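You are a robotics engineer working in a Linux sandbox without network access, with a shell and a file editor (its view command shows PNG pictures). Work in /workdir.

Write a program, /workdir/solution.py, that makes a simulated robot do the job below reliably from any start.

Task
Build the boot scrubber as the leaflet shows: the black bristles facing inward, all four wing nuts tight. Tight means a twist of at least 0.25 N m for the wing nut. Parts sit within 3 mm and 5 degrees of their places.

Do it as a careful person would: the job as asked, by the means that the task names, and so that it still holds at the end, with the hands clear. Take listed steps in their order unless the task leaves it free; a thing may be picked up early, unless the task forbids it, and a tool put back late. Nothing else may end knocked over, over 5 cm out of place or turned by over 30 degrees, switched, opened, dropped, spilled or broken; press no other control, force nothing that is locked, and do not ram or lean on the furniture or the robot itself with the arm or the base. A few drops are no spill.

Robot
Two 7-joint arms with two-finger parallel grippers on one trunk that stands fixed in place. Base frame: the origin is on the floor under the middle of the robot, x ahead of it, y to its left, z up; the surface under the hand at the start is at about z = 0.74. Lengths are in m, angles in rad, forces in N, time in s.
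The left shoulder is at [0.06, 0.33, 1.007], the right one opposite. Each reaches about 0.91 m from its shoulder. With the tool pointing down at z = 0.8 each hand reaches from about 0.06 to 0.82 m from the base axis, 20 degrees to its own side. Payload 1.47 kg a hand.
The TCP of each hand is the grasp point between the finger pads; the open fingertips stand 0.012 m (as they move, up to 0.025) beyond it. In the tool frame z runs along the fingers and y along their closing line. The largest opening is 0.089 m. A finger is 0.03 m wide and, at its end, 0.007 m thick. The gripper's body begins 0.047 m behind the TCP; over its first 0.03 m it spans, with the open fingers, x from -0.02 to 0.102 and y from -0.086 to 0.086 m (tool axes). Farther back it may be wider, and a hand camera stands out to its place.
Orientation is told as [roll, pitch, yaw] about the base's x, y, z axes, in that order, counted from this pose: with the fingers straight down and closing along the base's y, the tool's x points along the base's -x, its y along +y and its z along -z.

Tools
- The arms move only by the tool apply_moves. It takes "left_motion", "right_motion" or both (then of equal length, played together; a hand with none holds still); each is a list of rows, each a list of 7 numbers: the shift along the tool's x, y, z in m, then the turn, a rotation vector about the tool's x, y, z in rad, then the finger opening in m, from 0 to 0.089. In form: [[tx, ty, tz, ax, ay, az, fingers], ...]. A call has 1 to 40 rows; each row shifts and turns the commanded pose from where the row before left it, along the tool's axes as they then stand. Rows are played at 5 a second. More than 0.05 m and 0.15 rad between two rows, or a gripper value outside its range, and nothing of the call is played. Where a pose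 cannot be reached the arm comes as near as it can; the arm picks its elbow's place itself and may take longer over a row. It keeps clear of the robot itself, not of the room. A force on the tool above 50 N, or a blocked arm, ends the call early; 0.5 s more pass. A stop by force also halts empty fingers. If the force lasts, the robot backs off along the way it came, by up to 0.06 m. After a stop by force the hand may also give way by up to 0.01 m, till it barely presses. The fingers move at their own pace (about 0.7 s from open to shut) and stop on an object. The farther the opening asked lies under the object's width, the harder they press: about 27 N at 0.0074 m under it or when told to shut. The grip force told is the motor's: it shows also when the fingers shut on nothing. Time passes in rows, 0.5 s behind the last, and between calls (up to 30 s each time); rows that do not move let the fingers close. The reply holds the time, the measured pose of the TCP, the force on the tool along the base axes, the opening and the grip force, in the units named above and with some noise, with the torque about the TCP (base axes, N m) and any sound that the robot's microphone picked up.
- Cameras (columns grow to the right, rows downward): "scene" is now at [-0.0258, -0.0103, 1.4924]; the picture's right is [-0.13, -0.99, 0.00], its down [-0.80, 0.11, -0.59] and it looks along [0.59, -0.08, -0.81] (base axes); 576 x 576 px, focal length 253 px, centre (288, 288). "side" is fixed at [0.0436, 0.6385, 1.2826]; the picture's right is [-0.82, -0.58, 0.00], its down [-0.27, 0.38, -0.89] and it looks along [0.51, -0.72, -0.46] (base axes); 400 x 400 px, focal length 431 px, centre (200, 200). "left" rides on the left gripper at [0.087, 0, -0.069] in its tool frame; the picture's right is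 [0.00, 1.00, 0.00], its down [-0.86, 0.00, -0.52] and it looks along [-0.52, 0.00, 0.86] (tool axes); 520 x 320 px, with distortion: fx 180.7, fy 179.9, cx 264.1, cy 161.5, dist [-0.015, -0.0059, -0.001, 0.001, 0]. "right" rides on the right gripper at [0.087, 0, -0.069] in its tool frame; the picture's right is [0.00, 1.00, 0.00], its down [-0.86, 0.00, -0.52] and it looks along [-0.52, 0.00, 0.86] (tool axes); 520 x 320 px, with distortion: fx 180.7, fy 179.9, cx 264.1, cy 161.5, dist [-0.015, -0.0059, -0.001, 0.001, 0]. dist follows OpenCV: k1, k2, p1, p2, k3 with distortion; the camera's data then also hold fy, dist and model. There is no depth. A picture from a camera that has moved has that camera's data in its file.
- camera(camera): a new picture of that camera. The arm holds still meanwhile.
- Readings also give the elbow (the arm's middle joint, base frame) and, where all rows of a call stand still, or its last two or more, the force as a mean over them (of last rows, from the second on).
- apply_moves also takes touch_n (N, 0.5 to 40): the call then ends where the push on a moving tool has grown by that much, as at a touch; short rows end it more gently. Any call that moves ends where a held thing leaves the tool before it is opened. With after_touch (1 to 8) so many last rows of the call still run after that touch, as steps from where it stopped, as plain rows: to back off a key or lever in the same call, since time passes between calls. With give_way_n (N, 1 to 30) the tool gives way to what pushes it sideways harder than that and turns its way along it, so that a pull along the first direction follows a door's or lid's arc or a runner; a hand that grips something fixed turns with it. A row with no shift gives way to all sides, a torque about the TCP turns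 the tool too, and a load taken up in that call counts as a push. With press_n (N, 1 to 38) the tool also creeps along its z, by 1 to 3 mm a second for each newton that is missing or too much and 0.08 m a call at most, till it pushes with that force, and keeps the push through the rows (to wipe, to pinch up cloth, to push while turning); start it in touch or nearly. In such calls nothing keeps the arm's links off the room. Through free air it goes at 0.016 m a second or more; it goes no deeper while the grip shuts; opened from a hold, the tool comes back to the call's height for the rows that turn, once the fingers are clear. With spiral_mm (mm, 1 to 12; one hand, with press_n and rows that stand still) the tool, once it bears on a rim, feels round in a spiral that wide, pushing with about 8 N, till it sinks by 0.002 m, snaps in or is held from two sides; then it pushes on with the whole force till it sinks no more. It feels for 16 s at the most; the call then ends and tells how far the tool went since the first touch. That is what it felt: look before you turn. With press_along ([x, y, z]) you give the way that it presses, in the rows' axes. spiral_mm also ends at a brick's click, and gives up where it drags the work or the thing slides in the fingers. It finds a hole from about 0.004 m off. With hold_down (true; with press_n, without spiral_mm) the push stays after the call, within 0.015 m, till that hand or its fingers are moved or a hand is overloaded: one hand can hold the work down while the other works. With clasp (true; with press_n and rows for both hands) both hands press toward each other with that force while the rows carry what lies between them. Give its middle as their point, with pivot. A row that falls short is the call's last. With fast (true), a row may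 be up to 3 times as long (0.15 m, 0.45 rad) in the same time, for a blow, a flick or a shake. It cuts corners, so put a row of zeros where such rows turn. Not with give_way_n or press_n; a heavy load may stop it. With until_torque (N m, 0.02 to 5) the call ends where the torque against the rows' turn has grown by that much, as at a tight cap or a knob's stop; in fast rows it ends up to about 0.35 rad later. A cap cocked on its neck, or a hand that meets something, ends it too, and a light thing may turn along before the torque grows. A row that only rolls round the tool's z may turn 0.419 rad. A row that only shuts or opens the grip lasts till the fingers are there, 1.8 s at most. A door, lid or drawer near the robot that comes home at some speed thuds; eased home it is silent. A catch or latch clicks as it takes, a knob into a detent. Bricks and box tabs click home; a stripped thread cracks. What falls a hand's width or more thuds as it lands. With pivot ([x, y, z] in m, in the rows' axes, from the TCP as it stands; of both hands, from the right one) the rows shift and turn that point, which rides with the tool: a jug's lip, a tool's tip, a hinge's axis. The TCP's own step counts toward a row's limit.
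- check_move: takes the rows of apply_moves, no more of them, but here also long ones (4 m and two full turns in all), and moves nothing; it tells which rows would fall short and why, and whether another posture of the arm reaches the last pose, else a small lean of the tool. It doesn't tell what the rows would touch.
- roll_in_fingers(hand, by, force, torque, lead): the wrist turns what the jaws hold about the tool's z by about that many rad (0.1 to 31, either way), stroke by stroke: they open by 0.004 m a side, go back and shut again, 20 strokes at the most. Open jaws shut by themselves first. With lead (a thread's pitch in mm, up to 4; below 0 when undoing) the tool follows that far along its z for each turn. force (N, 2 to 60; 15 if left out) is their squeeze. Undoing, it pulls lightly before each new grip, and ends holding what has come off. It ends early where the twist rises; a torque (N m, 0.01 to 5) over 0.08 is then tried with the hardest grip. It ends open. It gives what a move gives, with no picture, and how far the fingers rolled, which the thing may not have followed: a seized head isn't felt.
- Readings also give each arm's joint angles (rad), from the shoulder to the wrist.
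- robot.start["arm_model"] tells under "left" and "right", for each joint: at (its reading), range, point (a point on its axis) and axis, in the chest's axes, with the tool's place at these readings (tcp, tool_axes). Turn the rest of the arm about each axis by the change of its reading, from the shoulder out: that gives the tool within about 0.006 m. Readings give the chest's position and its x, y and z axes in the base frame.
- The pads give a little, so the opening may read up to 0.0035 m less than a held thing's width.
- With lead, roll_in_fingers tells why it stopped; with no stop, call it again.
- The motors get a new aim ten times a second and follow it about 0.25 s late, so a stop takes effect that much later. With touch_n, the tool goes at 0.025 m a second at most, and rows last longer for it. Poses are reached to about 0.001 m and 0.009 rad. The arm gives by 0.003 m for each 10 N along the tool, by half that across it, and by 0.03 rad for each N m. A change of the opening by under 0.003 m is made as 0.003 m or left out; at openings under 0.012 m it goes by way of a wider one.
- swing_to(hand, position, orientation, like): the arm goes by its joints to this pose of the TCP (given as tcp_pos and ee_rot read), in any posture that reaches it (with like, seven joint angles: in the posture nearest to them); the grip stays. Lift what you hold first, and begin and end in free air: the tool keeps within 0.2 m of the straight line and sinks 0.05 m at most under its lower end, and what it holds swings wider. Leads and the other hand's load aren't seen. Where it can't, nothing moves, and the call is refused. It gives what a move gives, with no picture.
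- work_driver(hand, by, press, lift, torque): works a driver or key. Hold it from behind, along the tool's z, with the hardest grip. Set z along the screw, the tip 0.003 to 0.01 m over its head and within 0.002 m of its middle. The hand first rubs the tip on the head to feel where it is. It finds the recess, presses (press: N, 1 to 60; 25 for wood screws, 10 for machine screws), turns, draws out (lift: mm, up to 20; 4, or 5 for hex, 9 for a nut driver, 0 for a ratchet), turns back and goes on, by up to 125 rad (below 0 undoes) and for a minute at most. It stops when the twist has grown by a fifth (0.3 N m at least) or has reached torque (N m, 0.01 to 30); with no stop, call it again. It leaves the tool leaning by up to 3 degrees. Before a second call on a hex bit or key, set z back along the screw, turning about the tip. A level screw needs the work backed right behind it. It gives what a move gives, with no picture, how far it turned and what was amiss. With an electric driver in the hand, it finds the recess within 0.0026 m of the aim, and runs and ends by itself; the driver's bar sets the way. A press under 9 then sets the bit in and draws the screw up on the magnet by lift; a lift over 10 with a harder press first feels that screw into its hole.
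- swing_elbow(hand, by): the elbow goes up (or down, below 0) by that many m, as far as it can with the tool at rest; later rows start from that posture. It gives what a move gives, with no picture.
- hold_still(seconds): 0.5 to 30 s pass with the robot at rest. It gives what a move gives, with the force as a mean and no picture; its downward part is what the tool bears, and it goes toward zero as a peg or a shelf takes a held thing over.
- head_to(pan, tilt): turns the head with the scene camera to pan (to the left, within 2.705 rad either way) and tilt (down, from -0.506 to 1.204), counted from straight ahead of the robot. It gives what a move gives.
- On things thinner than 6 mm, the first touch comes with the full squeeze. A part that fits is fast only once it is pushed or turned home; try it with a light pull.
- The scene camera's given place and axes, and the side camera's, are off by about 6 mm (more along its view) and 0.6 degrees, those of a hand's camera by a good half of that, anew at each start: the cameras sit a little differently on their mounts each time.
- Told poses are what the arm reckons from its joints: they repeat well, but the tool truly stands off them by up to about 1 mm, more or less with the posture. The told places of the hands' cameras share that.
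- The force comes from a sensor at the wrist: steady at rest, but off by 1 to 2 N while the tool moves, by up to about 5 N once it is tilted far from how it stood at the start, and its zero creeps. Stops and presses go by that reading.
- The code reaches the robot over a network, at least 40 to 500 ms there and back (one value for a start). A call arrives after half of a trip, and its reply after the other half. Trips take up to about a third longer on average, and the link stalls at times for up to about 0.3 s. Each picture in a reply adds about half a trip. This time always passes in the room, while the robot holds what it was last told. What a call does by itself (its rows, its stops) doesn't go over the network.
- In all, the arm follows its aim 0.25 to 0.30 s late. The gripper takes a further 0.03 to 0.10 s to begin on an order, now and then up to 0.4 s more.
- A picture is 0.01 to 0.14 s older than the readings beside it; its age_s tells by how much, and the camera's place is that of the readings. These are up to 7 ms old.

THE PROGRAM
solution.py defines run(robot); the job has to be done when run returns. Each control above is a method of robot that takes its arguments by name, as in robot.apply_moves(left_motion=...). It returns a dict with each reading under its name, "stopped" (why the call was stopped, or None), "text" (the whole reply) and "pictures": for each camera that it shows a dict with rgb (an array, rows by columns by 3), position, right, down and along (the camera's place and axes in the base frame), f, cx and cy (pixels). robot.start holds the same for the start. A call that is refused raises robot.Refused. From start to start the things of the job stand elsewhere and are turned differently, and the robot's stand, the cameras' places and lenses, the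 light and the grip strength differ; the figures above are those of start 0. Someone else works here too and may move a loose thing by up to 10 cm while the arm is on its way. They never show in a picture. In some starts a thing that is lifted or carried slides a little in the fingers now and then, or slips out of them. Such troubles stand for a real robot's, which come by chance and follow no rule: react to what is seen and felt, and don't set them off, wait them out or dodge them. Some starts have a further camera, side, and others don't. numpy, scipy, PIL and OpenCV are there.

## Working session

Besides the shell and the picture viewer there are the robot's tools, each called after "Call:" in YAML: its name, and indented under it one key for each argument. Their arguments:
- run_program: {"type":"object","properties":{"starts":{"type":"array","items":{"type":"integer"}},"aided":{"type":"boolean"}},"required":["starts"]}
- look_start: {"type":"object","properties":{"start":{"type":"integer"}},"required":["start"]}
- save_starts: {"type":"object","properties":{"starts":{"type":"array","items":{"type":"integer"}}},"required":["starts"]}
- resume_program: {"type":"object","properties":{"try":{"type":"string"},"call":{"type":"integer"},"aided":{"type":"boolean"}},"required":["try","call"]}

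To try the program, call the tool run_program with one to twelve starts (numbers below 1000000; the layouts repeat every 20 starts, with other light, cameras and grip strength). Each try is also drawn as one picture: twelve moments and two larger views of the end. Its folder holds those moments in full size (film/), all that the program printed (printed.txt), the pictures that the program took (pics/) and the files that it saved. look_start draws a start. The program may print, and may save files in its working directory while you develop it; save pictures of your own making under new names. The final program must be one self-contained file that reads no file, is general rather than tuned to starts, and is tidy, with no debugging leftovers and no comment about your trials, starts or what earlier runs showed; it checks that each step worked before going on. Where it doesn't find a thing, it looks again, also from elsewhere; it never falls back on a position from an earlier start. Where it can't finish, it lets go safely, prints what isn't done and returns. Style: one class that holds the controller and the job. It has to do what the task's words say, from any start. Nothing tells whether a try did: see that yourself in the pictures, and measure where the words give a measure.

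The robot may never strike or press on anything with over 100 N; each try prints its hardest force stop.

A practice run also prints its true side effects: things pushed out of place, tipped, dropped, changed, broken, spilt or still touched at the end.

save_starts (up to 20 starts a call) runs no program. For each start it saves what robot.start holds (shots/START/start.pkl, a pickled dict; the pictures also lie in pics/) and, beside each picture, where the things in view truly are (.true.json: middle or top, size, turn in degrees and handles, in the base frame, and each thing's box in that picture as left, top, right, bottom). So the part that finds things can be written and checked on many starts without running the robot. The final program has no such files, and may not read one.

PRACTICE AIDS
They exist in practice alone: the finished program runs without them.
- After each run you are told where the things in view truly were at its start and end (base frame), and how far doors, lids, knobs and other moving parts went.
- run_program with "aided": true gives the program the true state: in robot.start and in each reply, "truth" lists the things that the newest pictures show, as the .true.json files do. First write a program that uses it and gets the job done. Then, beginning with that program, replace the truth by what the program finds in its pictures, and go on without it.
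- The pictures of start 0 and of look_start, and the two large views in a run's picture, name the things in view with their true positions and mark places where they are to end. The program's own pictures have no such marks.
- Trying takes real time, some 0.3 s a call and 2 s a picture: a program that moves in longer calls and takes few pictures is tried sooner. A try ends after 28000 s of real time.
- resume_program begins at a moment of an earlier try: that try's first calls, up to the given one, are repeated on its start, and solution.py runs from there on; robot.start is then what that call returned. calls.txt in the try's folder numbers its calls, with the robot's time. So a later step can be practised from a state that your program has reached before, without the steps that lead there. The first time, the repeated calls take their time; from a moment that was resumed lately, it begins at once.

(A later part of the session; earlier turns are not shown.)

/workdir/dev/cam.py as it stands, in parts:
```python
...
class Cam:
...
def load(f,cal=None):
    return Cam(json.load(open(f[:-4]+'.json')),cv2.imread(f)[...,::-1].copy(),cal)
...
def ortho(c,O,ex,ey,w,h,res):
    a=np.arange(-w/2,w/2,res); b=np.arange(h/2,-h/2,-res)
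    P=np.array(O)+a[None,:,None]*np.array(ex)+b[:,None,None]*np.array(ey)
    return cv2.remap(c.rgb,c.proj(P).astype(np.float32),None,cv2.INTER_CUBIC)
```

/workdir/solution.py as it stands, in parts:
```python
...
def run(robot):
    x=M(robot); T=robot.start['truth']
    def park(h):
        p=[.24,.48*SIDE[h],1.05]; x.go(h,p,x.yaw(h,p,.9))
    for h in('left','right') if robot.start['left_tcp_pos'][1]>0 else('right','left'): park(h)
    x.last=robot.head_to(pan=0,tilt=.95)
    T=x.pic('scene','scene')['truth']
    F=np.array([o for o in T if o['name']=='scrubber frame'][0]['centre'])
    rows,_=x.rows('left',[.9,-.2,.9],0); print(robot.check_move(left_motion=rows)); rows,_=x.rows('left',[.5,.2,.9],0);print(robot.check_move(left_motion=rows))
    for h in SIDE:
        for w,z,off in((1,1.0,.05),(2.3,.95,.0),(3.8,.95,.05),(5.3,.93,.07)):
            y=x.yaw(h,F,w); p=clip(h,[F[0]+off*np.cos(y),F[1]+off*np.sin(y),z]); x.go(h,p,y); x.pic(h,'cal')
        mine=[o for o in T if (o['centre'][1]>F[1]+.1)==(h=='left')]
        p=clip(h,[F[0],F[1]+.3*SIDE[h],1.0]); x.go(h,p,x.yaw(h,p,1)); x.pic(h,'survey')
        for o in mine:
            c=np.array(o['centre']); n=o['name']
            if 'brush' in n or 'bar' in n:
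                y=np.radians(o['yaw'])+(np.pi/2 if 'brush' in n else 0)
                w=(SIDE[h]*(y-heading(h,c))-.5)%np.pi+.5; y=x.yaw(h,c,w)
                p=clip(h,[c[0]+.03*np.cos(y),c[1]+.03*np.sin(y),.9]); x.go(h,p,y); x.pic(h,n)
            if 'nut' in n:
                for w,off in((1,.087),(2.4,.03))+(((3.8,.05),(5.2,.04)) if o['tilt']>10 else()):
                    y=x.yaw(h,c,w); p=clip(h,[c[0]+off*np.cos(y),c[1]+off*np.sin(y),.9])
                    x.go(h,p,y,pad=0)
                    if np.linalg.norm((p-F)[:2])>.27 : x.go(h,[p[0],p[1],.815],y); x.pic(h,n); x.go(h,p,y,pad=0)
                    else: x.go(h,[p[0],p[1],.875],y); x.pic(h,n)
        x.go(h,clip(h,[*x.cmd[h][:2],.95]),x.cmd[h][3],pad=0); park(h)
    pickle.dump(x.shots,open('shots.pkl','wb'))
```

Call:
run_program:
  starts: [4,6,9,10,11,15]
  aided: true

```text
start 4: the program ran to its end; ended at 149 s after 78 calls; force stops 0; side effects: none; picture: runs/006_start4/film.png
truly, at the start (base frame, m): scrubber frame middle [0.442, 0.019, 0.794], turned -89.0 degrees; sole brush middle [0.458, 0.239, 0.761], turned -88.0 degrees; side brush middle [0.445, 0.377, 0.76], turned 126.0 degrees; sole brush middle [0.481, -0.171, 0.761], turned -92.0 degrees; side brush middle [0.429, -0.357, 0.76], turned -168.0 degrees; mud bar middle [0.287, 0.277, 0.766], turned -87.0 degrees; wing nut middle [0.325, -0.296, 0.759], turned 173.0 degrees; wing nut middle [0.291, 0.018, 0.751], turned -78.0 degrees; wing nut middle [0.253, -0.203, 0.751], turned -78.0 degrees; wing nut middle [0.353, -0.393, 0.748], turned 77.0 degrees; slotted rest middle [0.287, 0.277, 0.748], turned -87.0 degrees; peg board middle [0.303, -0.276, 0.748], turned -92.0 degrees
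truly, at the end (base frame, m): scrubber frame middle [0.442, 0.019, 0.794], turned -89.0 degrees; sole brush middle [0.458, 0.239, 0.761], turned -88.0 degrees; side brush middle [0.445, 0.377, 0.76], turned 126.0 degrees; sole brush middle [0.481, -0.171, 0.761], turned -92.0 degrees; side brush middle [0.429, -0.357, 0.76], turned -168.0 degrees; mud bar middle [0.287, 0.277, 0.766], turned -87.0 degrees; wing nut middle [0.325, -0.296, 0.759], turned 173.0 degrees; wing nut middle [0.291, 0.018, 0.751], turned -78.0 degrees; wing nut middle [0.253, -0.203, 0.751], turned -78.0 degrees; wing nut middle [0.353, -0.393, 0.748], turned 77.0 degrees; slotted rest middle [0.287, 0.277, 0.748], turned -87.0 degrees; peg board middle [0.303, -0.276, 0.748], turned -92.0 degrees
71] 
go r [ 0.3325 -0.2383  0.815  -0.418 ] r0.288 w0.74 [1.491, -0.93, -1.283, 2.786, -1.072, 1.065, -1.618] [0.092, -0.559, 1.194] 
go r [ 0.3325 -0.2383  0.9    -0.418 ] r0.288 w0.74 [1.431, -1.052, -0.988, 2.69, -0.846, 1.325, -1.674] [0.0699, -0.574, 1.177] 
go r [ 0.2723 -0.218   0.9    -1.818 ] r0.240 w2.30 [1.133, -0.953, -0.625, 2.857, -0.541, 1.187, -0.361] [-0.003, -0.5369, 1.2122] 
go r [ 0.2723 -0.218   0.815  -1.818 ] r0.240 w2.30 [1.127, -0.705, -0.815, 2.988, -0.705, 0.815, -0.342] [0.0249, -0.493, 1.2529] 
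go r [ 0.2723 -0.218   0.9    -1.818 ] r0.240 w2.30 [1.133, -0.956, -0.623, 2.859, -0.543, 1.189, -0.363] [-0.0029, -0.5369, 1.2109] 
go r [ 0.3836 -0.4745  0.9    -1.2118] r0.354 w0.79 [1.005, -1.091, -1.203, 2.468, -0.995, 1.403, -1.555] [-0.0331, -0.5681, 1.1591] 
go r [ 0.3836 -0.4745  0.815  -1.2118] r0.354 w0.79 [1.07, -1.1, -1.463, 2.543, -1.208, 1.243, -1.492] [-0.018, -0.582, 1.1452] 
go r [ 0.3836 -0.4745  0.9    -1.2118] r0.354 w0.79 [1.005, -1.094, -1.197, 2.468, -0.995, 1.408, -1.552] [-0.0339, -0.5679, 1.1592] 
go r [ 0.3271 -0.4082  0.9    -2.6118] r0.278 w2.33 [0.674, -0.951, -0.888, 2.731, -0.735, 1.234, -0.183] [-0.0858, -0.4991, 1.204] 
go r [ 0.3271 -0.4082  0.815  -2.6118] r0.278 w2.33 [0.744, -0.768, -1.169, 2.836, -0.934, 0.918, -0.138] [-0.0461, -0.4928, 1.232] 
go r [ 0.3271 -0.4082  0.9    -2.6118] r0.278 w2.33 [0.681, -0.962, -0.895, 2.733, -0.744, 1.239, -0.18] [-0.086, -0.5009, 1.2019] 
go r [ 0.3208 -0.3548  0.9    -4.0118] r0.262 w3.92 [0.463, -0.784, -0.548, 2.81, -0.431, 1.079, 1.14] [-0.0849, -0.433, 1.2461] 
go r [ 0.3208 -0.3548  0.815  -4.0118] r0.262 w3.92 [0.459, -0.524, -0.665, 2.936, -0.503, 0.695, 1.129] [-0.025, -0.4078, 1.281] 
go r [ 0.3208 -0.3548  0.9    -4.0118] r0.262 w3.92 [0.45, -0.785, -0.536, 2.813, -0.422, 1.075, 1.131] [-0.086, -0.43, 1.246] 
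go r [ 0.3788 -0.3624  0.9    -5.4118] r0.320 w5.31 [0.234, -0.45, -0.33, 2.655, -0.178, 0.925, 2.313] [-0.016, -0.3662, 1.292] 
go r [ 0.3788 -0.3624  0.815  -5.4118] r0.320 w5.31 [0.239, -0.223, -0.365, 2.766, -0.143, 0.586, 2.272] [0.0481, -0.3522, 1.304] 
go r [ 0.3788 -0.3624  0.9    -5.4118] r0.320 w5.31 [0.246, -0.459, -0.342, 2.662, -0.188, 0.922, 2.32] [-0.0191, -0.368, 1.2918] 
go r [ 0.3788 -0.3624  0.95   -5.4118] r0.320 w5.31 [0.236, -0.532, -0.304, 2.56, -0.171, 1.093, 2.32] [-0.039, -0.37, 1.2849] 
go r [ 0.24   -0.48    1.05   -1.5947] r0.234 w0.90 [0.929, -1.511, -0.613, 2.382, -0.735, 2.112, -1.103] [-0.0899, -0.5799, 1.0671]

start 6: the program ran to its end; ended at 151 s after 78 calls; force stops 0; side effects: none; picture: runs/006_start6/film.png
truly, at the start (base frame, m): scrubber frame middle [0.561, 0.03, 0.794], turned -90.0 degrees; sole brush middle [0.614, 0.236, 0.761], turned -107.0 degrees; side brush middle [0.647, 0.352, 0.76], turned 78.0 degrees; sole brush middle [0.599, -0.196, 0.761], turned 93.0 degrees; side brush middle [0.688, -0.343, 0.76], turned -22.0 degrees; mud bar middle [0.447, 0.312, 0.766], turned -94.0 degrees; wing nut middle [0.393, -0.093, 0.751], turned 125.0 degrees; wing nut middle [0.419, -0.366, 0.754], turned 24.0 degrees; wing nut middle [0.543, -0.266, 0.751], turned 45.0 degrees; wing nut middle [0.573, -0.469, 0.751], turned -5.0 degrees; peg board middle [0.437, -0.264, 0.748], turned -80.0 degrees; slotted rest middle [0.447, 0.312, 0.748], turned -94.0 degrees
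truly, at the end (base frame, m): scrubber frame middle [0.561, 0.03, 0.794], turned -90.0 degrees; sole brush middle [0.614, 0.236, 0.761], turned -107.0 degrees; side brush middle [0.647, 0.352, 0.76], turned 78.0 degrees; sole brush middle [0.599, -0.196, 0.761], turned 93.0 degrees; side brush middle [0.688, -0.343, 0.76], turned -22.0 degrees; mud bar middle [0.447, 0.312, 0.766], turned -94.0 degrees; wing nut middle [0.393, -0.093, 0.751], turned 125.0 degrees; wing nut middle [0.419, -0.366, 0.754], turned 24.0 degrees; wing nut middle [0.543, -0.266, 0.751], turned 45.0 degrees; wing nut middle [0.573, -0.469, 0.751], turned -5.0 degrees; slotted rest middle [0.447, 0.312, 0.748], turned -94.0 degrees; peg board middle [0.437, -0.264, 0.748], turned -80.0 degrees
0.01, -0.368, 1.294] 
go r [ 0.3827 -0.3316  0.815  -3.8999] r0.323 w3.89 [0.311, -0.213, -0.337, 2.754, -0.129, 0.597, 0.841] [0.0521, -0.351, 1.304] 
go r [ 0.3827 -0.3316  0.9    -3.8999] r0.323 w3.89 [0.325, -0.443, -0.323, 2.646, -0.175, 0.927, 0.89] [-0.011, -0.3719, 1.2931] 
go r [ 0.4412 -0.3327  0.9    -5.2999] r0.381 w5.29 [0.119, -0.206, -0.126, 2.459, -0.028, 0.888, 2.171] [0.0519, -0.3378, 1.3042] 
go r [ 0.4412 -0.3327  0.815  -5.2999] r0.381 w5.29 [0.117, -0.017, -0.126, 2.555, 0.002, 0.607, 2.143] [0.108, -0.3312, 1.301] 
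go r [ 0.4412 -0.3327  0.9    -5.2999] r0.381 w5.29 [0.108, -0.208, -0.115, 2.464, -0.026, 0.887, 2.166] [0.0509, -0.3372, 1.304] 
go r [ 0.5992 -0.3324  0.9    -0.8683] r0.539 w0.86 [0.059, 0.295, -0.073, 1.861, 0.03, 0.988, -2.302] [0.195, -0.3262, 1.272] 
go r [ 0.5992 -0.3324  0.815  -0.8683] r0.539 w0.86 [0.047, 0.422, -0.058, 1.943, 0.04, 0.778, -2.306] [0.2281, -0.3249, 1.2529] 
go r [ 0.5992 -0.3324  0.9    -0.8683] r0.539 w0.86 [0.042, 0.293, -0.052, 1.862, 0.023, 0.986, -2.293] [0.1951, -0.3267, 1.272] 
go r [ 0.5237 -0.289   0.9    -2.2683] r0.466 w2.36 [0.202, 0.066, -0.115, 2.162, 0.009, 0.916, -0.794] [0.1311, -0.3218, 1.296] 
go r [ 0.5237 -0.289   0.815  -2.2683] r0.466 w2.36 [0.192, 0.222, -0.105, 2.244, 0.035, 0.681, -0.81] [0.1738, -0.313, 1.2811] 
go r [ 0.5237 -0.289   0.9    -2.2683] r0.466 w2.36 [0.192, 0.066, -0.105, 2.164, 0.007, 0.915, -0.791] [0.1311, -0.3221, 1.2961] 
go r [ 0.5992 -0.552   0.9    -1.2646] r0.583 w0.87 [-0.206, 0.449, -0.222, 1.649, 0.112, 1.059, -2.337] [0.2269, -0.377, 1.2489] 
go r [ 0.5992 -0.552   0.815  -1.2646] r0.583 w0.87 [-0.225, 0.564, -0.194, 1.73, 0.134, 0.866, -2.349] [0.2528, -0.3841, 1.2269] 
go r [ 0.5992 -0.552   0.9    -1.2646] r0.583 w0.87 [-0.223, 0.445, -0.201, 1.653, 0.098, 1.056, -2.327] [0.2261, -0.379, 1.2489] 
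go r [ 0.5463 -0.4828  0.9    -2.6646] r0.510 w2.36 [0.075, 0.218, -0.403, 1.988, 0.105, 0.953, -0.859] [0.1719, -0.3419, 1.2831] 
go r [ 0.5463 -0.4828  0.815  -2.6646] r0.510 w2.36 [0.04, 0.363, -0.36, 2.065, 0.187, 0.742, -0.918] [0.2111, -0.3419, 1.2631] 
go r [ 0.5463 -0.4828  0.9    -2.6646] r0.510 w2.36 [0.059, 0.216, -0.387, 1.991, 0.099, 0.951, -0.859] [0.1709, -0.3431, 1.283] 
go r [ 0.5463 -0.4828  0.95   -2.6646] r0.510 w2.36 [0.063, 0.155, -0.389, 1.913, 0.066, 1.086, -0.834] [0.1539, -0.3439, 1.2891] 
go r [ 0.24   -0.48    1.05   -1.5947] r0.234 w0.90 [0.035, -0.991, -0.429, 2.466, -0.358, 1.616, -1.778] [-0.158, -0.3591, 1.2071]

start 9: the program ran to its end; ended at 154 s after 78 calls; force stops 0; side effects: none; picture: runs/006_start9/film.png
truly, at the start (base frame, m): scrubber frame middle [0.488, 0.031, 0.794], turned -96.0 degrees; sole brush middle [0.564, 0.249, 0.761], turned -98.0 degrees; side brush middle [0.434, 0.407, 0.76], turned -7.0 degrees; sole brush middle [0.485, -0.176, 0.761], turned -87.0 degrees; side brush middle [0.508, -0.283, 0.76], turned -77.0 degrees; mud bar middle [0.349, 0.294, 0.766], turned -96.0 degrees; wing nut middle [0.384, -0.365, 0.754], turned -18.0 degrees; wing nut middle [0.318, -0.015, 0.751], turned 93.0 degrees; wing nut middle [0.438, -0.407, 0.751], turned -31.0 degrees; wing nut middle [0.495, -0.387, 0.751], turned -106.0 degrees; peg board middle [0.349, -0.255, 0.748], turned -90.0 degrees; slotted rest middle [0.349, 0.294, 0.748], turned -96.0 degrees; scrubber leaflet middle [0.747, -0.081, 0.873], turned -86.0 degrees
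truly, at the end (base frame, m): scrubber frame middle [0.488, 0.031, 0.794], turned -96.0 degrees; sole brush middle [0.564, 0.249, 0.761], turned -98.0 degrees; side brush middle [0.434, 0.407, 0.76], turned -7.0 degrees; sole brush middle [0.485, -0.176, 0.761], turned -87.0 degrees; side brush middle [0.508, -0.283, 0.76], turned -77.0 degrees; mud bar middle [0.349, 0.294, 0.766], turned -96.0 degrees; wing nut middle [0.384, -0.365, 0.754], turned -18.0 degrees; wing nut middle [0.318, -0.015, 0.751], turned 93.0 degrees; wing nut middle [0.438, -0.407, 0.751], turned -31.0 degrees; wing nut middle [0.495, -0.387, 0.751], turned -106.0 degrees; slotted rest middle [0.349, 0.294, 0.748], turned -96.0 degrees; peg board middle [0.349, -0.255, 0.748], turned -90.0 degrees
09, 0.585, 2.145] [0.0793, -0.3301, 1.3039] 
go r [ 0.4064 -0.3319  0.9    -5.3076] r0.346 w5.30 [-0.017, -0.33, 0.007, 2.58, 0.009, 0.892, 2.143] [0.0151, -0.329, 1.3011] 
go r [ 0.4044 -0.025   0.9    -0.1155] r0.460 w0.84 [0.742, 0.047, -0.016, 2.192, -0.002, 0.901, -2.311] [0.1089, -0.286, 1.297] 
go r [ 0.4044 -0.025   0.875  -0.1155] r0.460 w0.84 [0.738, 0.086, -0.012, 2.225, 0.0, 0.829, -2.307] [0.118, -0.278, 1.2942] 
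go r [ 0.3197 -0.045   0.9    -1.5155] r0.386 w2.35 [0.827, -0.199, 0.005, 2.461, 0.0, 0.876, -0.796] [0.0559, -0.3341, 1.3052] 
go r [ 0.3197 -0.045   0.875  -1.5155] r0.386 w2.35 [0.824, -0.148, 0.009, 2.492, 0.0, 0.796, -0.799] [0.0661, -0.3232, 1.3051] 
go r [ 0.4694 -0.4881  0.9    -1.201 ] r0.439 w0.83 [0.393, -0.007, -0.759, 2.253, -0.007, 0.899, -2.309] [0.107, -0.35, 1.2999] 
go r [ 0.4694 -0.4881  0.815  -1.201 ] r0.439 w0.83 [0.396, 0.218, -0.761, 2.335, 0.244, 0.665, -2.492] [0.1672, -0.3249, 1.285] 
go r [ 0.4694 -0.4881  0.9    -1.201 ] r0.439 w0.83 [0.44, -0.017, -0.806, 2.26, -0.017, 0.895, -2.3] [0.104, -0.3512, 1.301] 
go r [ 0.4123 -0.4224  0.9    -2.601 ] r0.364 w2.34 [0.276, -0.3, -0.52, 2.515, -0.192, 0.895, -0.651] [0.0258, -0.3672, 1.3] 
go r [ 0.4123 -0.4224  0.815  -2.601 ] r0.364 w2.34 [0.307, -0.073, -0.571, 2.615, -0.075, 0.59, -0.75] [0.09, -0.3498, 1.3019] 
go r [ 0.4123 -0.4224  0.9    -2.601 ] r0.364 w2.34 [0.318, -0.309, -0.562, 2.517, -0.211, 0.897, -0.641] [0.0239, -0.3709, 1.3] 
go r [ 0.5321 -0.4657  0.9    -1.1303] r0.491 w0.85 [0.349, 0.187, -0.654, 2.063, 0.145, 0.93, -2.403] [0.1612, -0.3271, 1.287] 
go r [ 0.5321 -0.4657  0.815  -1.1303] r0.491 w0.85 [0.318, 0.363, -0.614, 2.131, 0.311, 0.737, -2.517] [0.206, -0.314, 1.266] 
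go r [ 0.5321 -0.4657  0.9    -1.1303] r0.491 w0.85 [0.36, 0.19, -0.665, 2.061, 0.145, 0.937, -2.402] [0.161, -0.3272, 1.2869] 
go r [ 0.4704 -0.4042  0.9    -2.5303] r0.417 w2.35 [0.452, -0.099, -0.623, 2.34, -0.073, 0.885, -0.74] [0.0851, -0.3522, 1.3031] 
go r [ 0.4704 -0.4042  0.815  -2.5303] r0.417 w2.35 [0.436, 0.113, -0.611, 2.426, 0.115, 0.627, -0.885] [0.141, -0.325, 1.2928] 
go r [ 0.4704 -0.4042  0.9    -2.5303] r0.417 w2.35 [0.435, -0.103, -0.607, 2.342, -0.072, 0.885, -0.744] [0.0841, -0.352, 1.3031] 
go r [ 0.4704 -0.4042  0.95   -2.5303] r0.417 w2.35 [0.513, -0.192, -0.661, 2.257, -0.133, 1.04, -0.691] [0.0631, -0.3649, 1.303] 
go r [ 0.24   -0.48    1.05   -1.5947] r0.234 w0.90 [0.349, -1.126, -0.565, 2.438, -0.51, 1.737, -1.562] [-0.1611, -0.44, 1.1729]

start 10: the program ran to its end; ended at 146 s after 79 calls; force stops 0; side effects: none; picture: runs/006_start10/film.png
truly, at the start (base frame, m): scrubber frame middle [0.394, 0.133, 0.794], turned -89.0 degrees; sole brush middle [0.451, 0.328, 0.761], turned -94.0 degrees; side brush middle [0.502, 0.421, 0.76], turned -92.0 degrees; sole brush middle [0.438, -0.057, 0.761], turned -89.0 degrees; side brush middle [0.405, -0.264, 0.76], turned -2.0 degrees; mud bar middle [0.304, 0.443, 0.766], turned -89.0 degrees; wing nut middle [0.253, 0.022, 0.751], turned 86.0 degrees; wing nut middle [0.347, -0.185, 0.749], turned -90.0 degrees; wing nut middle [0.259, -0.184, 0.751], turned -164.0 degrees; wing nut middle [0.52, -0.28, 0.751], turned 94.0 degrees; slotted rest middle [0.304, 0.443, 0.748], turned -89.0 degrees; scrubber leaflet middle [0.678, 0.027, 0.873], turned -95.0 degrees; peg board middle [0.305, -0.2, 0.748], turned -89.0 degrees
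truly, at the end (base frame, m): scrubber frame middle [0.394, 0.133, 0.794], turned -89.0 degrees; sole brush middle [0.451, 0.328, 0.761], turned -94.0 degrees; side brush middle [0.502, 0.421, 0.76], turned -92.0 degrees; sole brush middle [0.438, -0.057, 0.761], turned -89.0 degrees; side brush middle [0.405, -0.264, 0.76], turned -2.0 degrees; mud bar middle [0.304, 0.443, 0.766], turned -89.0 degrees; wing nut middle [0.253, 0.022, 0.751], turned 86.0 degrees; wing nut middle [0.347, -0.185, 0.749], turned -90.0 degrees; wing nut middle [0.259, -0.184, 0.751], turned -164.0 degrees; wing nut middle [0.52, -0.28, 0.751], turned 94.0 degrees; slotted rest middle [0.304, 0.443, 0.748], turned -89.0 degrees; peg board middle [0.305, -0.2, 0.748], turned -89.0 degrees
-0.032, -0.404, 1.2802] 
go r [ 0.2979 -0.1755  0.815  -3.3322] r0.284 w3.91 [0.642, -0.347, -0.072, 2.89, -0.044, 0.597, 0.799] [0.0219, -0.363, 1.3] 
go r [ 0.2979 -0.1755  0.9    -3.3322] r0.284 w3.91 [0.654, -0.59, -0.075, 2.773, -0.051, 0.953, 0.812] [-0.0321, -0.4059, 1.28] 
go r [ 0.3478 -0.145   0.9    -4.7322] r0.342 w5.30 [0.365, -0.353, 0.204, 2.592, 0.093, 0.899, 2.089] [0.0068, -0.339, 1.3001] 
go r [ 0.3478 -0.145   0.815  -4.7322] r0.342 w5.30 [0.344, -0.138, 0.237, 2.693, 0.063, 0.586, 2.115] [0.0649, -0.3151, 1.3041] 
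go r [ 0.3478 -0.145   0.9    -4.7322] r0.342 w5.30 [0.387, -0.354, 0.182, 2.595, 0.084, 0.895, 2.094] [0.0071, -0.3409, 1.2999] 
go r [ 0.3402 -0.2152  0.9    -0.367 ] r0.303 w0.76 [1.066, -0.623, -0.66, 2.697, -0.433, 1.005, -2.03] [0.022, -0.4659, 1.269] 
go r [ 0.3402 -0.2152  0.815  -0.367 ] r0.303 w0.76 [1.115, -0.368, -0.801, 2.81, -0.44, 0.642, -2.065] [0.0619, -0.4111, 1.2929] 
go r [ 0.3402 -0.2152  0.9    -0.367 ] r0.303 w0.76 [1.068, -0.63, -0.661, 2.698, -0.438, 1.007, -2.023] [0.021, -0.467, 1.268] 
go r [ 0.2655 -0.206   0.9    -1.767 ] r0.240 w2.31 [0.766, -0.812, -0.22, 2.883, -0.183, 1.063, -0.674] [-0.0602, -0.461, 1.2461] 
go r [ 0.2655 -0.206   0.815  -1.767 ] r0.240 w2.31 [0.747, -0.562, -0.265, 3.028, -0.227, 0.674, -0.677] [-0.014, -0.4171, 1.2821] 
go r [ 0.2655 -0.206   0.9    -1.767 ] r0.240 w2.31 [0.756, -0.813, -0.215, 2.887, -0.175, 1.058, -0.686] [-0.0619, -0.46, 1.2459] 
go r [ 0.5746 -0.3477  0.9    -0.8917] r0.515 w0.86 [0.721, 0.309, -0.82, 1.969, 0.279, 0.976, -2.484] [0.178, -0.277, 1.275] 
go r [ 0.5746 -0.3477  0.815  -0.8917] r0.515 w0.86 [0.649, 0.468, -0.726, 2.039, 0.443, 0.791, -2.592] [0.214, -0.2571, 1.2509] 
go r [ 0.5746 -0.3477  0.9    -0.8917] r0.515 w0.86 [0.705, 0.298, -0.801, 1.974, 0.267, 0.97, -2.473] [0.1771, -0.2799, 1.276] 
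go r [ 0.5002 -0.3025  0.9    -2.2917] r0.441 w2.35 [1.04, -0.026, -0.974, 2.265, -0.024, 0.888, -0.766] [0.109, -0.3331, 1.3009] 
go r [ 0.5002 -0.3025  0.815  -2.2917] r0.441 w2.35 [1.007, 0.264, -0.941, 2.337, 0.347, 0.674, -1.042] [0.1531, -0.263, 1.2819] 
go r [ 0.5002 -0.3025  0.9    -2.2917] r0.441 w2.35 [1.119, -0.031, -1.051, 2.265, -0.033, 0.888, -0.763] [0.1081, -0.335, 1.301] 
go r [ 0.5002 -0.3025  0.95   -2.2917] r0.441 w2.35 [1.094, -0.148, -0.995, 2.183, -0.141, 1.04, -0.674] [0.0919, -0.3641, 1.3011] 
go r [ 0.24   -0.48    1.05   -1.5947] r0.234 w0.90 [0.586, -1.283, -0.614, 2.423, -0.616, 1.873, -1.368] [-0.147, -0.5041, 1.1311]

start 11: the program ran to its end; ended at 132 s after 75 calls; force stops 0; side effects: none; picture: runs/006_start11/film.png
truly, at the start (base frame, m): scrubber frame middle [0.639, 0.086, 0.794], turned 88.0 degrees; sole brush middle [0.612, 0.497, 0.761], turned 83.0 degrees; side brush middle [0.626, 0.294, 0.76], turned -101.0 degrees; sole brush middle [0.67, -0.192, 0.761], turned -76.0 degrees; side brush middle [0.626, -0.323, 0.76], turned 110.0 degrees; mud bar middle [0.467, 0.265, 0.766], turned -72.0 degrees; wing nut middle [0.44, 0.038, 0.751], turned 19.0 degrees; wing nut middle [0.531, -0.122, 0.751], turned 67.0 degrees; wing nut middle [0.401, -0.13, 0.749], turned -95.0 degrees; wing nut middle [0.405, -0.021, 0.751], turned -27.0 degrees; peg board middle [0.447, -0.203, 0.748], turned -92.0 degrees; slotted rest middle [0.467, 0.265, 0.748], turned -72.0 degrees
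truly, at the end (base frame, m): scrubber frame middle [0.639, 0.086, 0.794], turned 88.0 degrees; sole brush middle [0.612, 0.497, 0.761], turned 83.0 degrees; side brush middle [0.626, 0.294, 0.76], turned -101.0 degrees; sole brush middle [0.67, -0.192, 0.761], turned -76.0 degrees; side brush middle [0.626, -0.323, 0.76], turned 110.0 degrees; mud bar middle [0.467, 0.265, 0.766], turned -72.0 degrees; wing nut middle [0.44, 0.038, 0.751], turned 19.0 degrees; wing nut middle [0.531, -0.122, 0.751], turned 67.0 degrees; wing nut middle [0.401, -0.13, 0.749], turned -95.0 degrees; wing nut middle [0.405, -0.021, 0.751], turned -27.0 degrees; slotted rest middle [0.467, 0.265, 0.748], turned -72.0 degrees
[0.1372, -0.2309, 1.2768] 
go r [ 0.4786 -0.1694  0.9    -0.4696] r0.448 w0.84 [1.117, 0.019, -0.749, 2.227, 0.012, 0.902, -2.314] [0.111, -0.3061, 1.2989] 
go r [ 0.4786 -0.1694  0.815  -0.4696] r0.448 w0.84 [1.131, 0.244, -0.763, 2.304, 0.264, 0.679, -2.496] [0.1389, -0.248, 1.2819] 
go r [ 0.4786 -0.1694  0.9    -0.4696] r0.448 w0.84 [1.173, 0.019, -0.806, 2.227, 0.014, 0.902, -2.313] [0.1111, -0.3061, 1.2991] 
go r [ 0.3922 -0.1587  0.9    -1.8696] r0.374 w2.35 [1.084, -0.278, -0.59, 2.484, -0.201, 0.899, -0.634] [0.0678, -0.3772, 1.301] 
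go r [ 0.3922 -0.1587  0.815  -1.8696] r0.374 w2.35 [1.107, -0.049, -0.634, 2.583, -0.058, 0.6, -0.754] [0.1, -0.3189, 1.3019] 
go r [ 0.3922 -0.1587  0.9    -1.8696] r0.374 w2.35 [1.101, -0.281, -0.604, 2.485, -0.208, 0.899, -0.632] [0.069, -0.3789, 1.2999] 
go r [ 0.3514 -0.1236  0.9    -3.2696] r0.357 w3.89 [0.948, -0.302, -0.321, 2.538, -0.124, 0.901, 0.846] [0.05, -0.3721, 1.3019] 
go r [ 0.3514 -0.1236  0.815  -3.2696] r0.357 w3.89 [0.949, -0.091, -0.337, 2.634, -0.058, 0.597, 0.787] [0.0869, -0.3212, 1.3031] 
go r [ 0.3514 -0.1236  0.9    -3.2696] r0.357 w3.89 [0.918, -0.3, -0.29, 2.538, -0.112, 0.897, 0.836] [0.0488, -0.37, 1.302] 
go r [ 0.3993 -0.09    0.9    -4.6696] r0.416 w5.29 [0.759, -0.089, -0.138, 2.34, -0.019, 0.892, 2.157] [0.0841, -0.3172, 1.3029] 
go r [ 0.3993 -0.09    0.815  -4.6696] r0.416 w5.29 [0.745, 0.089, -0.127, 2.428, 0.016, 0.63, 2.133] [0.122, -0.282, 1.2941] 
go r [ 0.3993 -0.09    0.9    -4.6696] r0.416 w5.29 [0.737, -0.089, -0.117, 2.346, -0.016, 0.89, 2.155] [0.0828, -0.317, 1.3029] 
go r [ 0.4889 -0.0442  0.9    -0.2696] r0.515 w0.86 [0.641, 0.223, -0.054, 1.962, 0.012, 0.956, -2.288] [0.155, -0.2628, 1.2809] 
go r [ 0.4889 -0.0442  0.875  -0.2696] r0.515 w0.86 [0.635, 0.257, -0.051, 1.995, 0.014, 0.892, -2.288] [0.1619, -0.2579, 1.277] 
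go r [ 0.402  -0.0509  0.9    -1.6696] r0.441 w2.35 [0.752, -0.007, -0.063, 2.253, -0.005, 0.894, -0.777] [0.099, -0.2981, 1.2999] 
go r [ 0.402  -0.0509  0.815  -1.6696] r0.441 w2.35 [0.738, 0.157, -0.052, 2.335, 0.009, 0.649, -0.791] [0.1339, -0.266, 1.288] 
go r [ 0.402  -0.0509  0.9    -1.6696] r0.441 w2.35 [0.73, -0.009, -0.042, 2.255, -0.005, 0.894, -0.78] [0.098, -0.299, 1.2999] 
go r [ 0.402  -0.0509  0.95   -1.6696] r0.441 w2.35 [0.724, -0.072, -0.037, 2.169, -0.007, 1.042, -0.778] [0.085, -0.311, 1.3031] 
go r [ 0.24   -0.48    1.05   -1.5947] r0.234 w0.90 [0.403, -1.159, -0.565, 2.431, -0.527, 1.775, -1.506] [-0.1599, -0.4541, 1.1649]

start 15: the program ran to its end; ended at 143 s after 77 calls; force stops 0; side effects: none; picture: runs/006_start15/film.png
truly, at the start (base frame, m): scrubber frame middle [0.546, 0.072, 0.794], turned -93.0 degrees; sole brush middle [0.624, 0.303, 0.761], turned -82.0 degrees; side brush middle [0.551, 0.394, 0.76], turned -97.0 degrees; sole brush middle [0.596, -0.144, 0.761], turned -73.0 degrees; side brush middle [0.607, -0.305, 0.76], turned -147.0 degrees; mud bar middle [0.393, 0.325, 0.766], turned -102.0 degrees; wing nut middle [0.389, 0.131, 0.751], turned 134.0 degrees; wing nut middle [0.48, -0.382, 0.751], turned -101.0 degrees; wing nut middle [0.458, -0.219, 0.748], turned 93.0 degrees; wing nut middle [0.336, -0.226, 0.751], turned 91.0 degrees; slotted rest middle [0.393, 0.325, 0.748], turned -102.0 degrees; peg board middle [0.407, -0.203, 0.748], turned -95.0 degrees
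truly, at the end (base frame, m): scrubber frame middle [0.546, 0.072, 0.794], turned -93.0 degrees; sole brush middle [0.624, 0.303, 0.761], turned -82.0 degrees; side brush middle [0.551, 0.394, 0.76], turned -97.0 degrees; sole brush middle [0.596, -0.144, 0.761], turned -73.0 degrees; side brush middle [0.607, -0.305, 0.76], turned -147.0 degrees; mud bar middle [0.393, 0.325, 0.766], turned -102.0 degrees; wing nut middle [0.389, 0.131, 0.751], turned 134.0 degrees; wing nut middle [0.558, -0.375, 0.751], turned -99.0 degrees; wing nut middle [0.458, -0.219, 0.748], turned 93.0 degrees; wing nut middle [0.336, -0.226, 0.751], turned 91.0 degrees; slotted rest middle [0.393, 0.325, 0.748], turned -102.0 degrees; peg board middle [0.407, -0.203, 0.748], turned -95.0 degrees
-0.62] [0.0639, -0.3841, 1.3] 
go r [ 0.5229 -0.2769  0.9    -0.728 ] r0.466 w0.84 [1.03, 0.119, -0.937, 2.157, 0.119, 0.922, -2.396] [0.13, -0.2961, 1.2942] 
go r [ 0.5229 -0.2769  0.815  -0.728 ] r0.466 w0.84 [0.904, 0.321, -0.803, 2.231, 0.351, 0.719, -2.559] [0.1681, -0.2531, 1.273] 
go r [ 0.5229 -0.2769  0.9    -0.728 ] r0.466 w0.84 [1.025, 0.112, -0.929, 2.159, 0.113, 0.92, -2.389] [0.1291, -0.2971, 1.295] 
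go r [ 0.4421 -0.2445  0.9    -2.128 ] r0.392 w2.35 [1.002, -0.236, -0.763, 2.426, -0.211, 0.897, -0.635] [0.0731, -0.3761, 1.3011] 
go r [ 0.4421 -0.2445  0.815  -2.128 ] r0.392 w2.35 [1.031, 0.023, -0.808, 2.52, 0.024, 0.606, -0.82] [0.115, -0.3131, 1.2987] 
go r [ 0.4421 -0.2445  0.9    -2.128 ] r0.392 w2.35 [1.025, -0.246, -0.784, 2.428, -0.225, 0.899, -0.627] [0.0731, -0.38, 1.3] 
go r [ 0.4117 -0.2002  0.9    -3.528 ] r0.375 w3.88 [0.824, -0.253, -0.459, 2.482, -0.147, 0.894, 0.848] [0.058, -0.3659, 1.302] 
go r [ 0.4117 -0.2002  0.815  -3.528 ] r0.375 w3.88 [0.829, -0.042, -0.48, 2.578, -0.04, 0.6, 0.759] [0.101, -0.321, 1.302] 
go r [ 0.4117 -0.2002  0.9    -3.528 ] r0.375 w3.88 [0.862, -0.262, -0.497, 2.484, -0.164, 0.895, 0.86] [0.0591, -0.37, 1.3021] 
go r [ 0.4666 -0.1799  0.9    -4.928 ] r0.433 w5.28 [0.731, -0.037, -0.377, 2.283, -0.017, 0.895, 2.15] [0.1012, -0.319, 1.3018] 
go r [ 0.4666 -0.1799  0.875  -4.928 ] r0.433 w5.28 [0.726, 0.005, -0.374, 2.316, 0.003, 0.822, 2.133] [0.11, -0.311, 1.3002] 
go r [ 0.4058 -0.2779  0.9    -0.6396] r0.350 w0.79 [1.037, -0.482, -0.853, 2.55, -0.438, 0.967, -2.005] [0.0399, -0.441, 1.283] 
go r [ 0.4058 -0.2779  0.815  -0.6396] r0.350 w0.79 [1.161, -0.215, -1.051, 2.656, -0.326, 0.616, -2.117] [0.087, -0.382, 1.299] 
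go r [ 0.4058 -0.2779  0.9    -0.6396] r0.350 w0.79 [1.042, -0.49, -0.859, 2.55, -0.447, 0.97, -1.997] [0.0399, -0.4431, 1.282] 
go r [ 0.3224 -0.2528  0.9    -2.0396] r0.274 w2.33 [0.681, -0.672, -0.393, 2.784, -0.284, 1.014, -0.586] [-0.0399, -0.4361, 1.2671] 
go r [ 0.3224 -0.2528  0.815  -2.0396] r0.274 w2.33 [0.681, -0.426, -0.469, 2.911, -0.316, 0.642, -0.604] [0.0141, -0.3981, 1.2928] 
go r [ 0.3224 -0.2528  0.9    -2.0396] r0.274 w2.33 [0.686, -0.679, -0.401, 2.787, -0.291, 1.012, -0.583] [-0.04, -0.4381, 1.2649] 
go r [ 0.3224 -0.2528  0.95   -2.0396] r0.274 w2.33 [0.689, -0.742, -0.354, 2.676, -0.255, 1.185, -0.586] [-0.053, -0.4469, 1.256] 
go r [ 0.24   -0.48    1.05   -1.5947] r0.234 w0.90 [0.527, -1.229, -0.607, 2.417, -0.59, 1.834, -1.428] [-0.151, -0.4879, 1.1457]
```

```bash
cd /workdir; grep -h "SHORT\|^{" runs/006_start*/printed.txt | cut -c1-900 | head -5; grep -c SHORT runs/006_start*/printed.txt; cat > dev/data.py <<'E'
import pickle,glob,numpy as np,cv2
from cam import *
def shots(run): return pickle.load(open(f'/workdir/runs/{run}/shots.pkl','rb'))
def cam(s,cal=None):
    c=Cam(s['pic'],cal=cal); c.c=c.c-.5; return c
E
cd dev; python3 - <<'E'
from data import *
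rows=[]
for st in(4,6,9,10,11,15):
    S=shots(f'006_start{st}'); T=S[0]['truth']; o=[o for o in T if 'nut' in o['name'] and o['tilt']>10][0]; P=np.array(o['centre'])
    r=[]
    for s in S:
        if s['tag']!='wing nut': continue
        c=cam(s)
        d=np.array(s['read'][s['cam']+'_tcp_pos'])[:2]-P[:2]
        r.append((np.linalg.norm(d),c))
    idx=[i for i in range(len(r)-3) if abs(r[i][0]-.087)<.004 and abs(r[i+1][0]-.03)<.004 and abs(r[i+2][0]-.05)<.004]
    i=idx[0] if idx else 0
    rows.append(np.hstack([ortho(c,P,[0,-1,0],[1,0,0],.08,.08,.0004)[:200,:200] for _,c in r[i:i+4]]))
cv2.imwrite('../view/a.png',np.hstack([np.vstack(rows[:3]),np.vstack(rows[3:])])[...,::-1])
cv2.imwrite('../view/b.png',np.hstack([shots(f'006_start{st}')[0]['pic']['rgb'] for st in(10,11,6)])[...,::-1])
E
```

```text
{'stopped': None, 'text': 'left hand would fall short: row 17, 18, 19, 20, 21, 22, 23, 24 (row 17: the arm is stretched; short by 0.031 m and 0.052 rad; no clear posture reaches the last pose from here)', 'left hand would fall short': 'row 17, 18, 19, 20, 21, 22, 23, 24 (row 17: the arm is stretched; short by 0.031 m and 0.052 rad; no clear posture reaches the last pose from here)', 'truth': [{'name': 'scrubber frame', 'centre': [0.394, 0.133, 0.794], 'size': [0.27, 0.225, 0.108], 'yaw': -89.0, 'tilt': 0, 'foot_top_z': [0.74, 0.848]}, {'name': 'sole brush', 'centre': [0.451, 0.328, 0.761], 'size': [0.05, 0.18, 0.042], 'yaw': -94.0, 'tilt': 0, 'foot_top_z': [0.74, 0.782]}, {'name': 'side brush', 'centre': [0.502, 0.421, 0.76], 'size': [0.056, 0.18, 0.04], 'yaw': -92.0, 'tilt': 0, 'foot_top_z': [0.74, 0.78]}, {'name': 'sole brush', 'centre': [0.438, -0.057, 0.761], 'size': [0.05, 0.18, 0.0
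{'stopped': None, 'text': 'every row is in reach', 'every row is in reach': '', 'truth': [{'name': 'scrubber frame', 'centre': [0.394, 0.133, 0.794], 'size': [0.27, 0.225, 0.108], 'yaw': -89.0, 'tilt': 0, 'foot_top_z': [0.74, 0.848]}, {'name': 'sole brush', 'centre': [0.451, 0.328, 0.761], 'size': [0.05, 0.18, 0.042], 'yaw': -94.0, 'tilt': 0, 'foot_top_z': [0.74, 0.782]}, {'name': 'side brush', 'centre': [0.502, 0.421, 0.76], 'size': [0.056, 0.18, 0.04], 'yaw': -92.0, 'tilt': 0, 'foot_top_z': [0.74, 0.78]}, {'name': 'sole brush', 'centre': [0.438, -0.057, 0.761], 'size': [0.05, 0.18, 0.042], 'yaw': -89.0, 'tilt': 0, 'foot_top_z': [0.74, 0.782]}, {'name': 'side brush', 'centre': [0.405, -0.264, 0.76], 'size': [0.056, 0.18, 0.04], 'yaw': -2.0, 'tilt': 0, 'foot_top_z': [0.74, 0.78]}, {'name': 'mud bar', 'centre': [0.304, 0.443, 0.766], 'size': [0.14, 0.006, 0.045], 'yaw': -89.0, 'tilt': 0, 
go r [ 0.422  -0.2291  0.9    -0.5322] r0.376 w0.80 [1.211, -0.363, -0.908, 2.463, -0.358, 0.942, -2.059] [0.073, -0.414, 1.2922] ('SHORT', array([ 0.0018, -0.0012,  0.0025]), np.float64(0.00517995345991018), 'left_tcp_pos: [0.241, 0.4806, 1.0485]')
{'stopped': None, 'text': 'left hand would fall short: row 17, 18, 19, 20, 21, 22, 23, 24 (row 17: the arm is stretched; short by 0.033 m and 0.052 rad; no clear posture reaches the last pose from here)', 'left hand would fall short': 'row 17, 18, 19, 20, 21, 22, 23, 24 (row 17: the arm is stretched; short by 0.033 m and 0.052 rad; no clear posture reaches the last pose from here)', 'truth': [{'name': 'scrubber frame', 'centre': [0.639, 0.086, 0.794], 'size': [0.27, 0.225, 0.108], 'yaw': 88.0, 'tilt': 0, 'foot_top_z': [0.74, 0.848]}, {'name': 'sole brush', 'centre': [0.612, 0.497, 0.761], 'size': [0.05, 0.18, 0.042], 'yaw': 83.0, 'tilt': 0, 'foot_top_z':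 [0.74, 0.782]}, {'name': 'side brush', 'centre': [0.626, 0.294, 0.76], 'size': [0.056, 0.18, 0.04], 'yaw': -101.0, 'tilt': 0, 'foot_top_z': [0.74, 0.78]}, {'name': 'sole brush', 'centre': [0.67, -0.192, 0.761], 'size': [0.05, 0.18, 0.042
{'stopped': None, 'text': 'every row is in reach', 'every row is in reach': '', 'truth': [{'name': 'scrubber frame', 'centre': [0.639, 0.086, 0.794], 'size': [0.27, 0.225, 0.108], 'yaw': 88.0, 'tilt': 0, 'foot_top_z': [0.74, 0.848]}, {'name': 'sole brush', 'centre': [0.612, 0.497, 0.761], 'size': [0.05, 0.18, 0.042], 'yaw': 83.0, 'tilt': 0, 'foot_top_z': [0.74, 0.782]}, {'name': 'side brush', 'centre': [0.626, 0.294, 0.76], 'size': [0.056, 0.18, 0.04], 'yaw': -101.0, 'tilt': 0, 'foot_top_z': [0.74, 0.78]}, {'name': 'sole brush', 'centre': [0.67, -0.192, 0.761], 'size': [0.05, 0.18, 0.042], 'yaw': -76.0, 'tilt': 0, 'foot_top_z': [0.74, 0.782]}, {'name': 'side brush', 'centre': [0.626, -0.323, 0.76], 'size': [0.056, 0.18, 0.04], 'yaw': 110.0, 'tilt': 0, 'foot_top_z': [0.74, 0.78]}, {'name': 'mud bar', 'centre': [0.467, 0.265, 0.766], 'size': [0.14, 0.006, 0.045], 'yaw': -72.0, 'tilt': 0, '
runs/006_start10/printed.txt:1
runs/006_start11/printed.txt:1
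runs/006_start15/printed.txt:1
runs/006_start4/printed.txt:1
runs/006_start6/printed.txt:0
runs/006_start9/printed.txt:0
```

View /workdir/view/a.png

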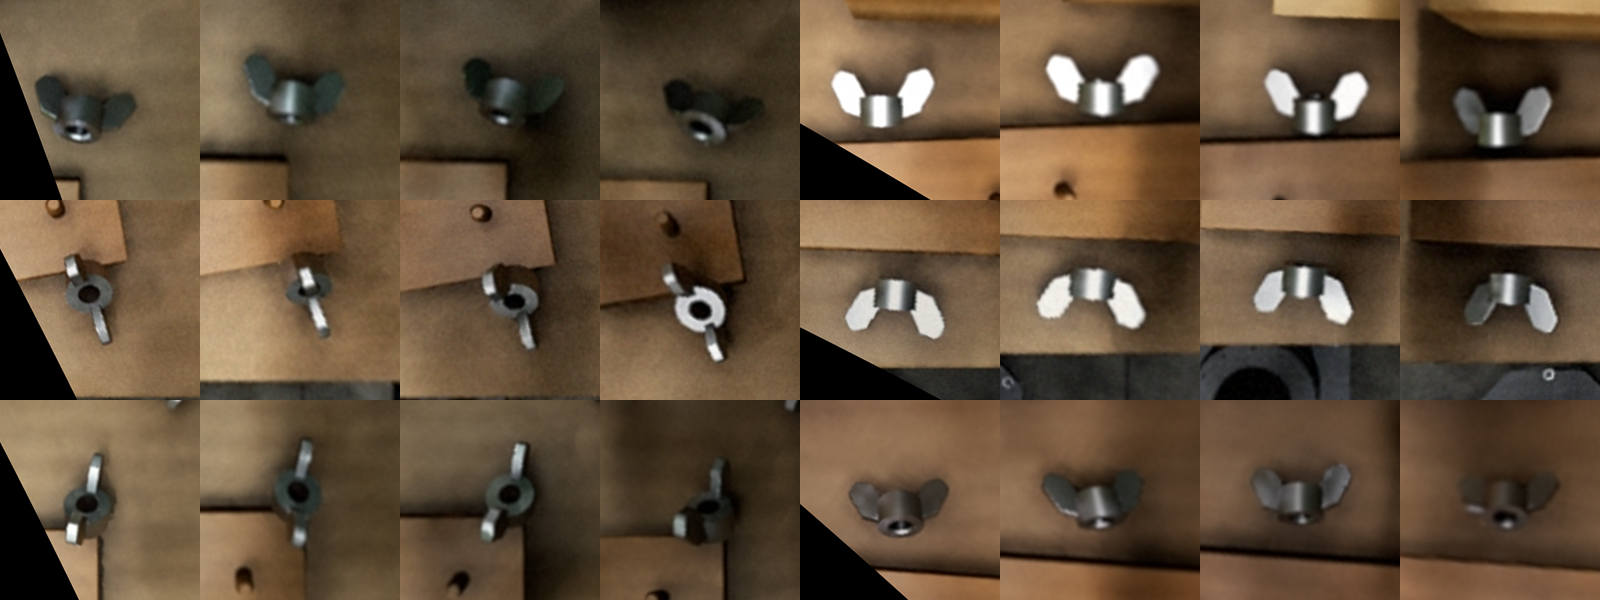

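View /workdir/view/b.png

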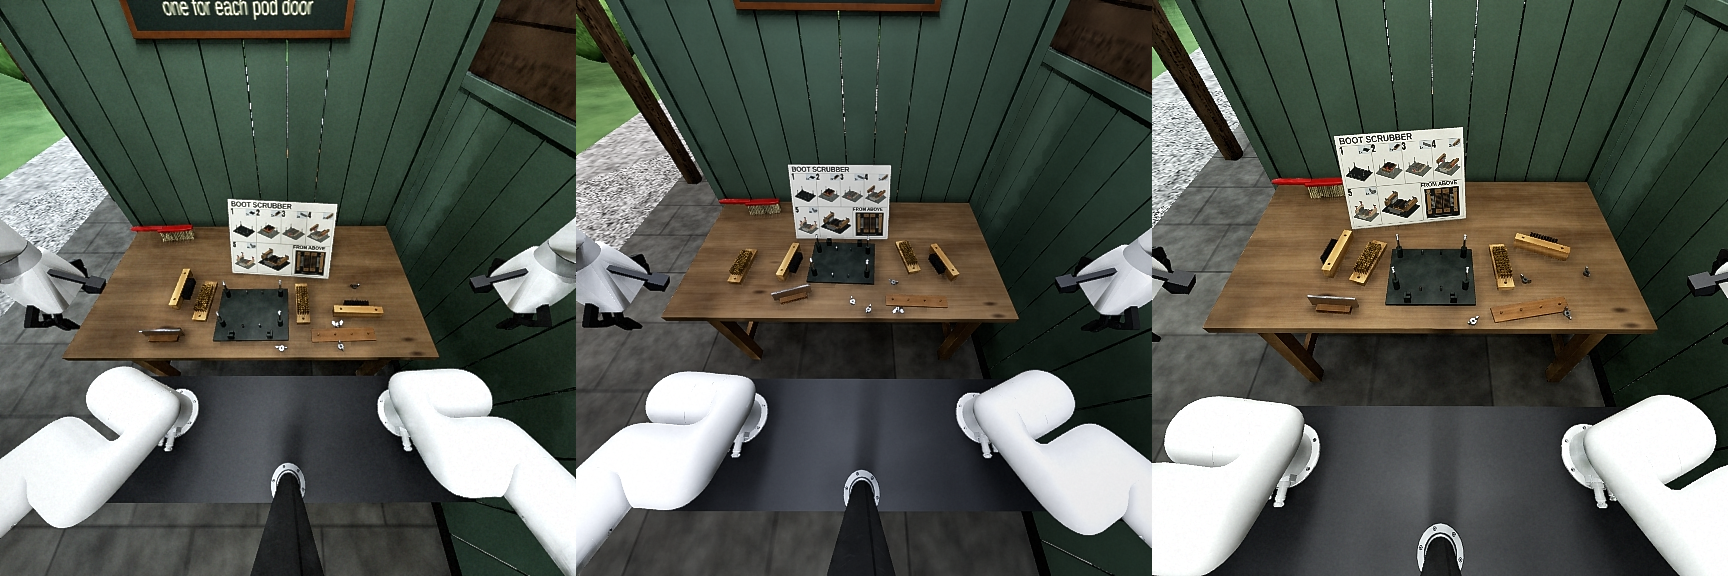

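```bash
cd /workdir; sed -i "s/^    rows,_=x.rows('left',\[.9,-.2.*$//" solution.py; sed -i "s/^    x=M(robot); T=/    sys.stdout=open('log.txt','w'); x=M(robot); T=/" solution.py; sed -i "s/^    pickle.dump(x.shots,open('shots.pkl','wb'))/    pickle.dump(x.shots,open('shots.pkl','wb')); sys.stdout.flush()/" solution.py; cd dev; python3 - <<'E'
from data import *
c=cam(shots('006_start10')[0]); print(c.on(np.array([[470,535],[489,575],[437,357],[386,227]]),0), c.on(np.array([[437,357],[386,227],[64,357]]),.74))
E
```

```text
[[-3.67351366e-01 -8.43920701e-01  2.22044605e-16]
 [-4.84787651e-01 -8.68852223e-01  0.00000000e+00]
 [ 4.57944994e-01 -1.02008220e+00  0.00000000e+00]
 [ 1.81655097e+00 -1.02957138e+00  0.00000000e+00]] [[ 0.2179039  -0.51405724  0.74      ]
 [ 0.90248975 -0.51883873  0.74      ]
 [ 0.21973466  0.76746748  0.74      ]]
```

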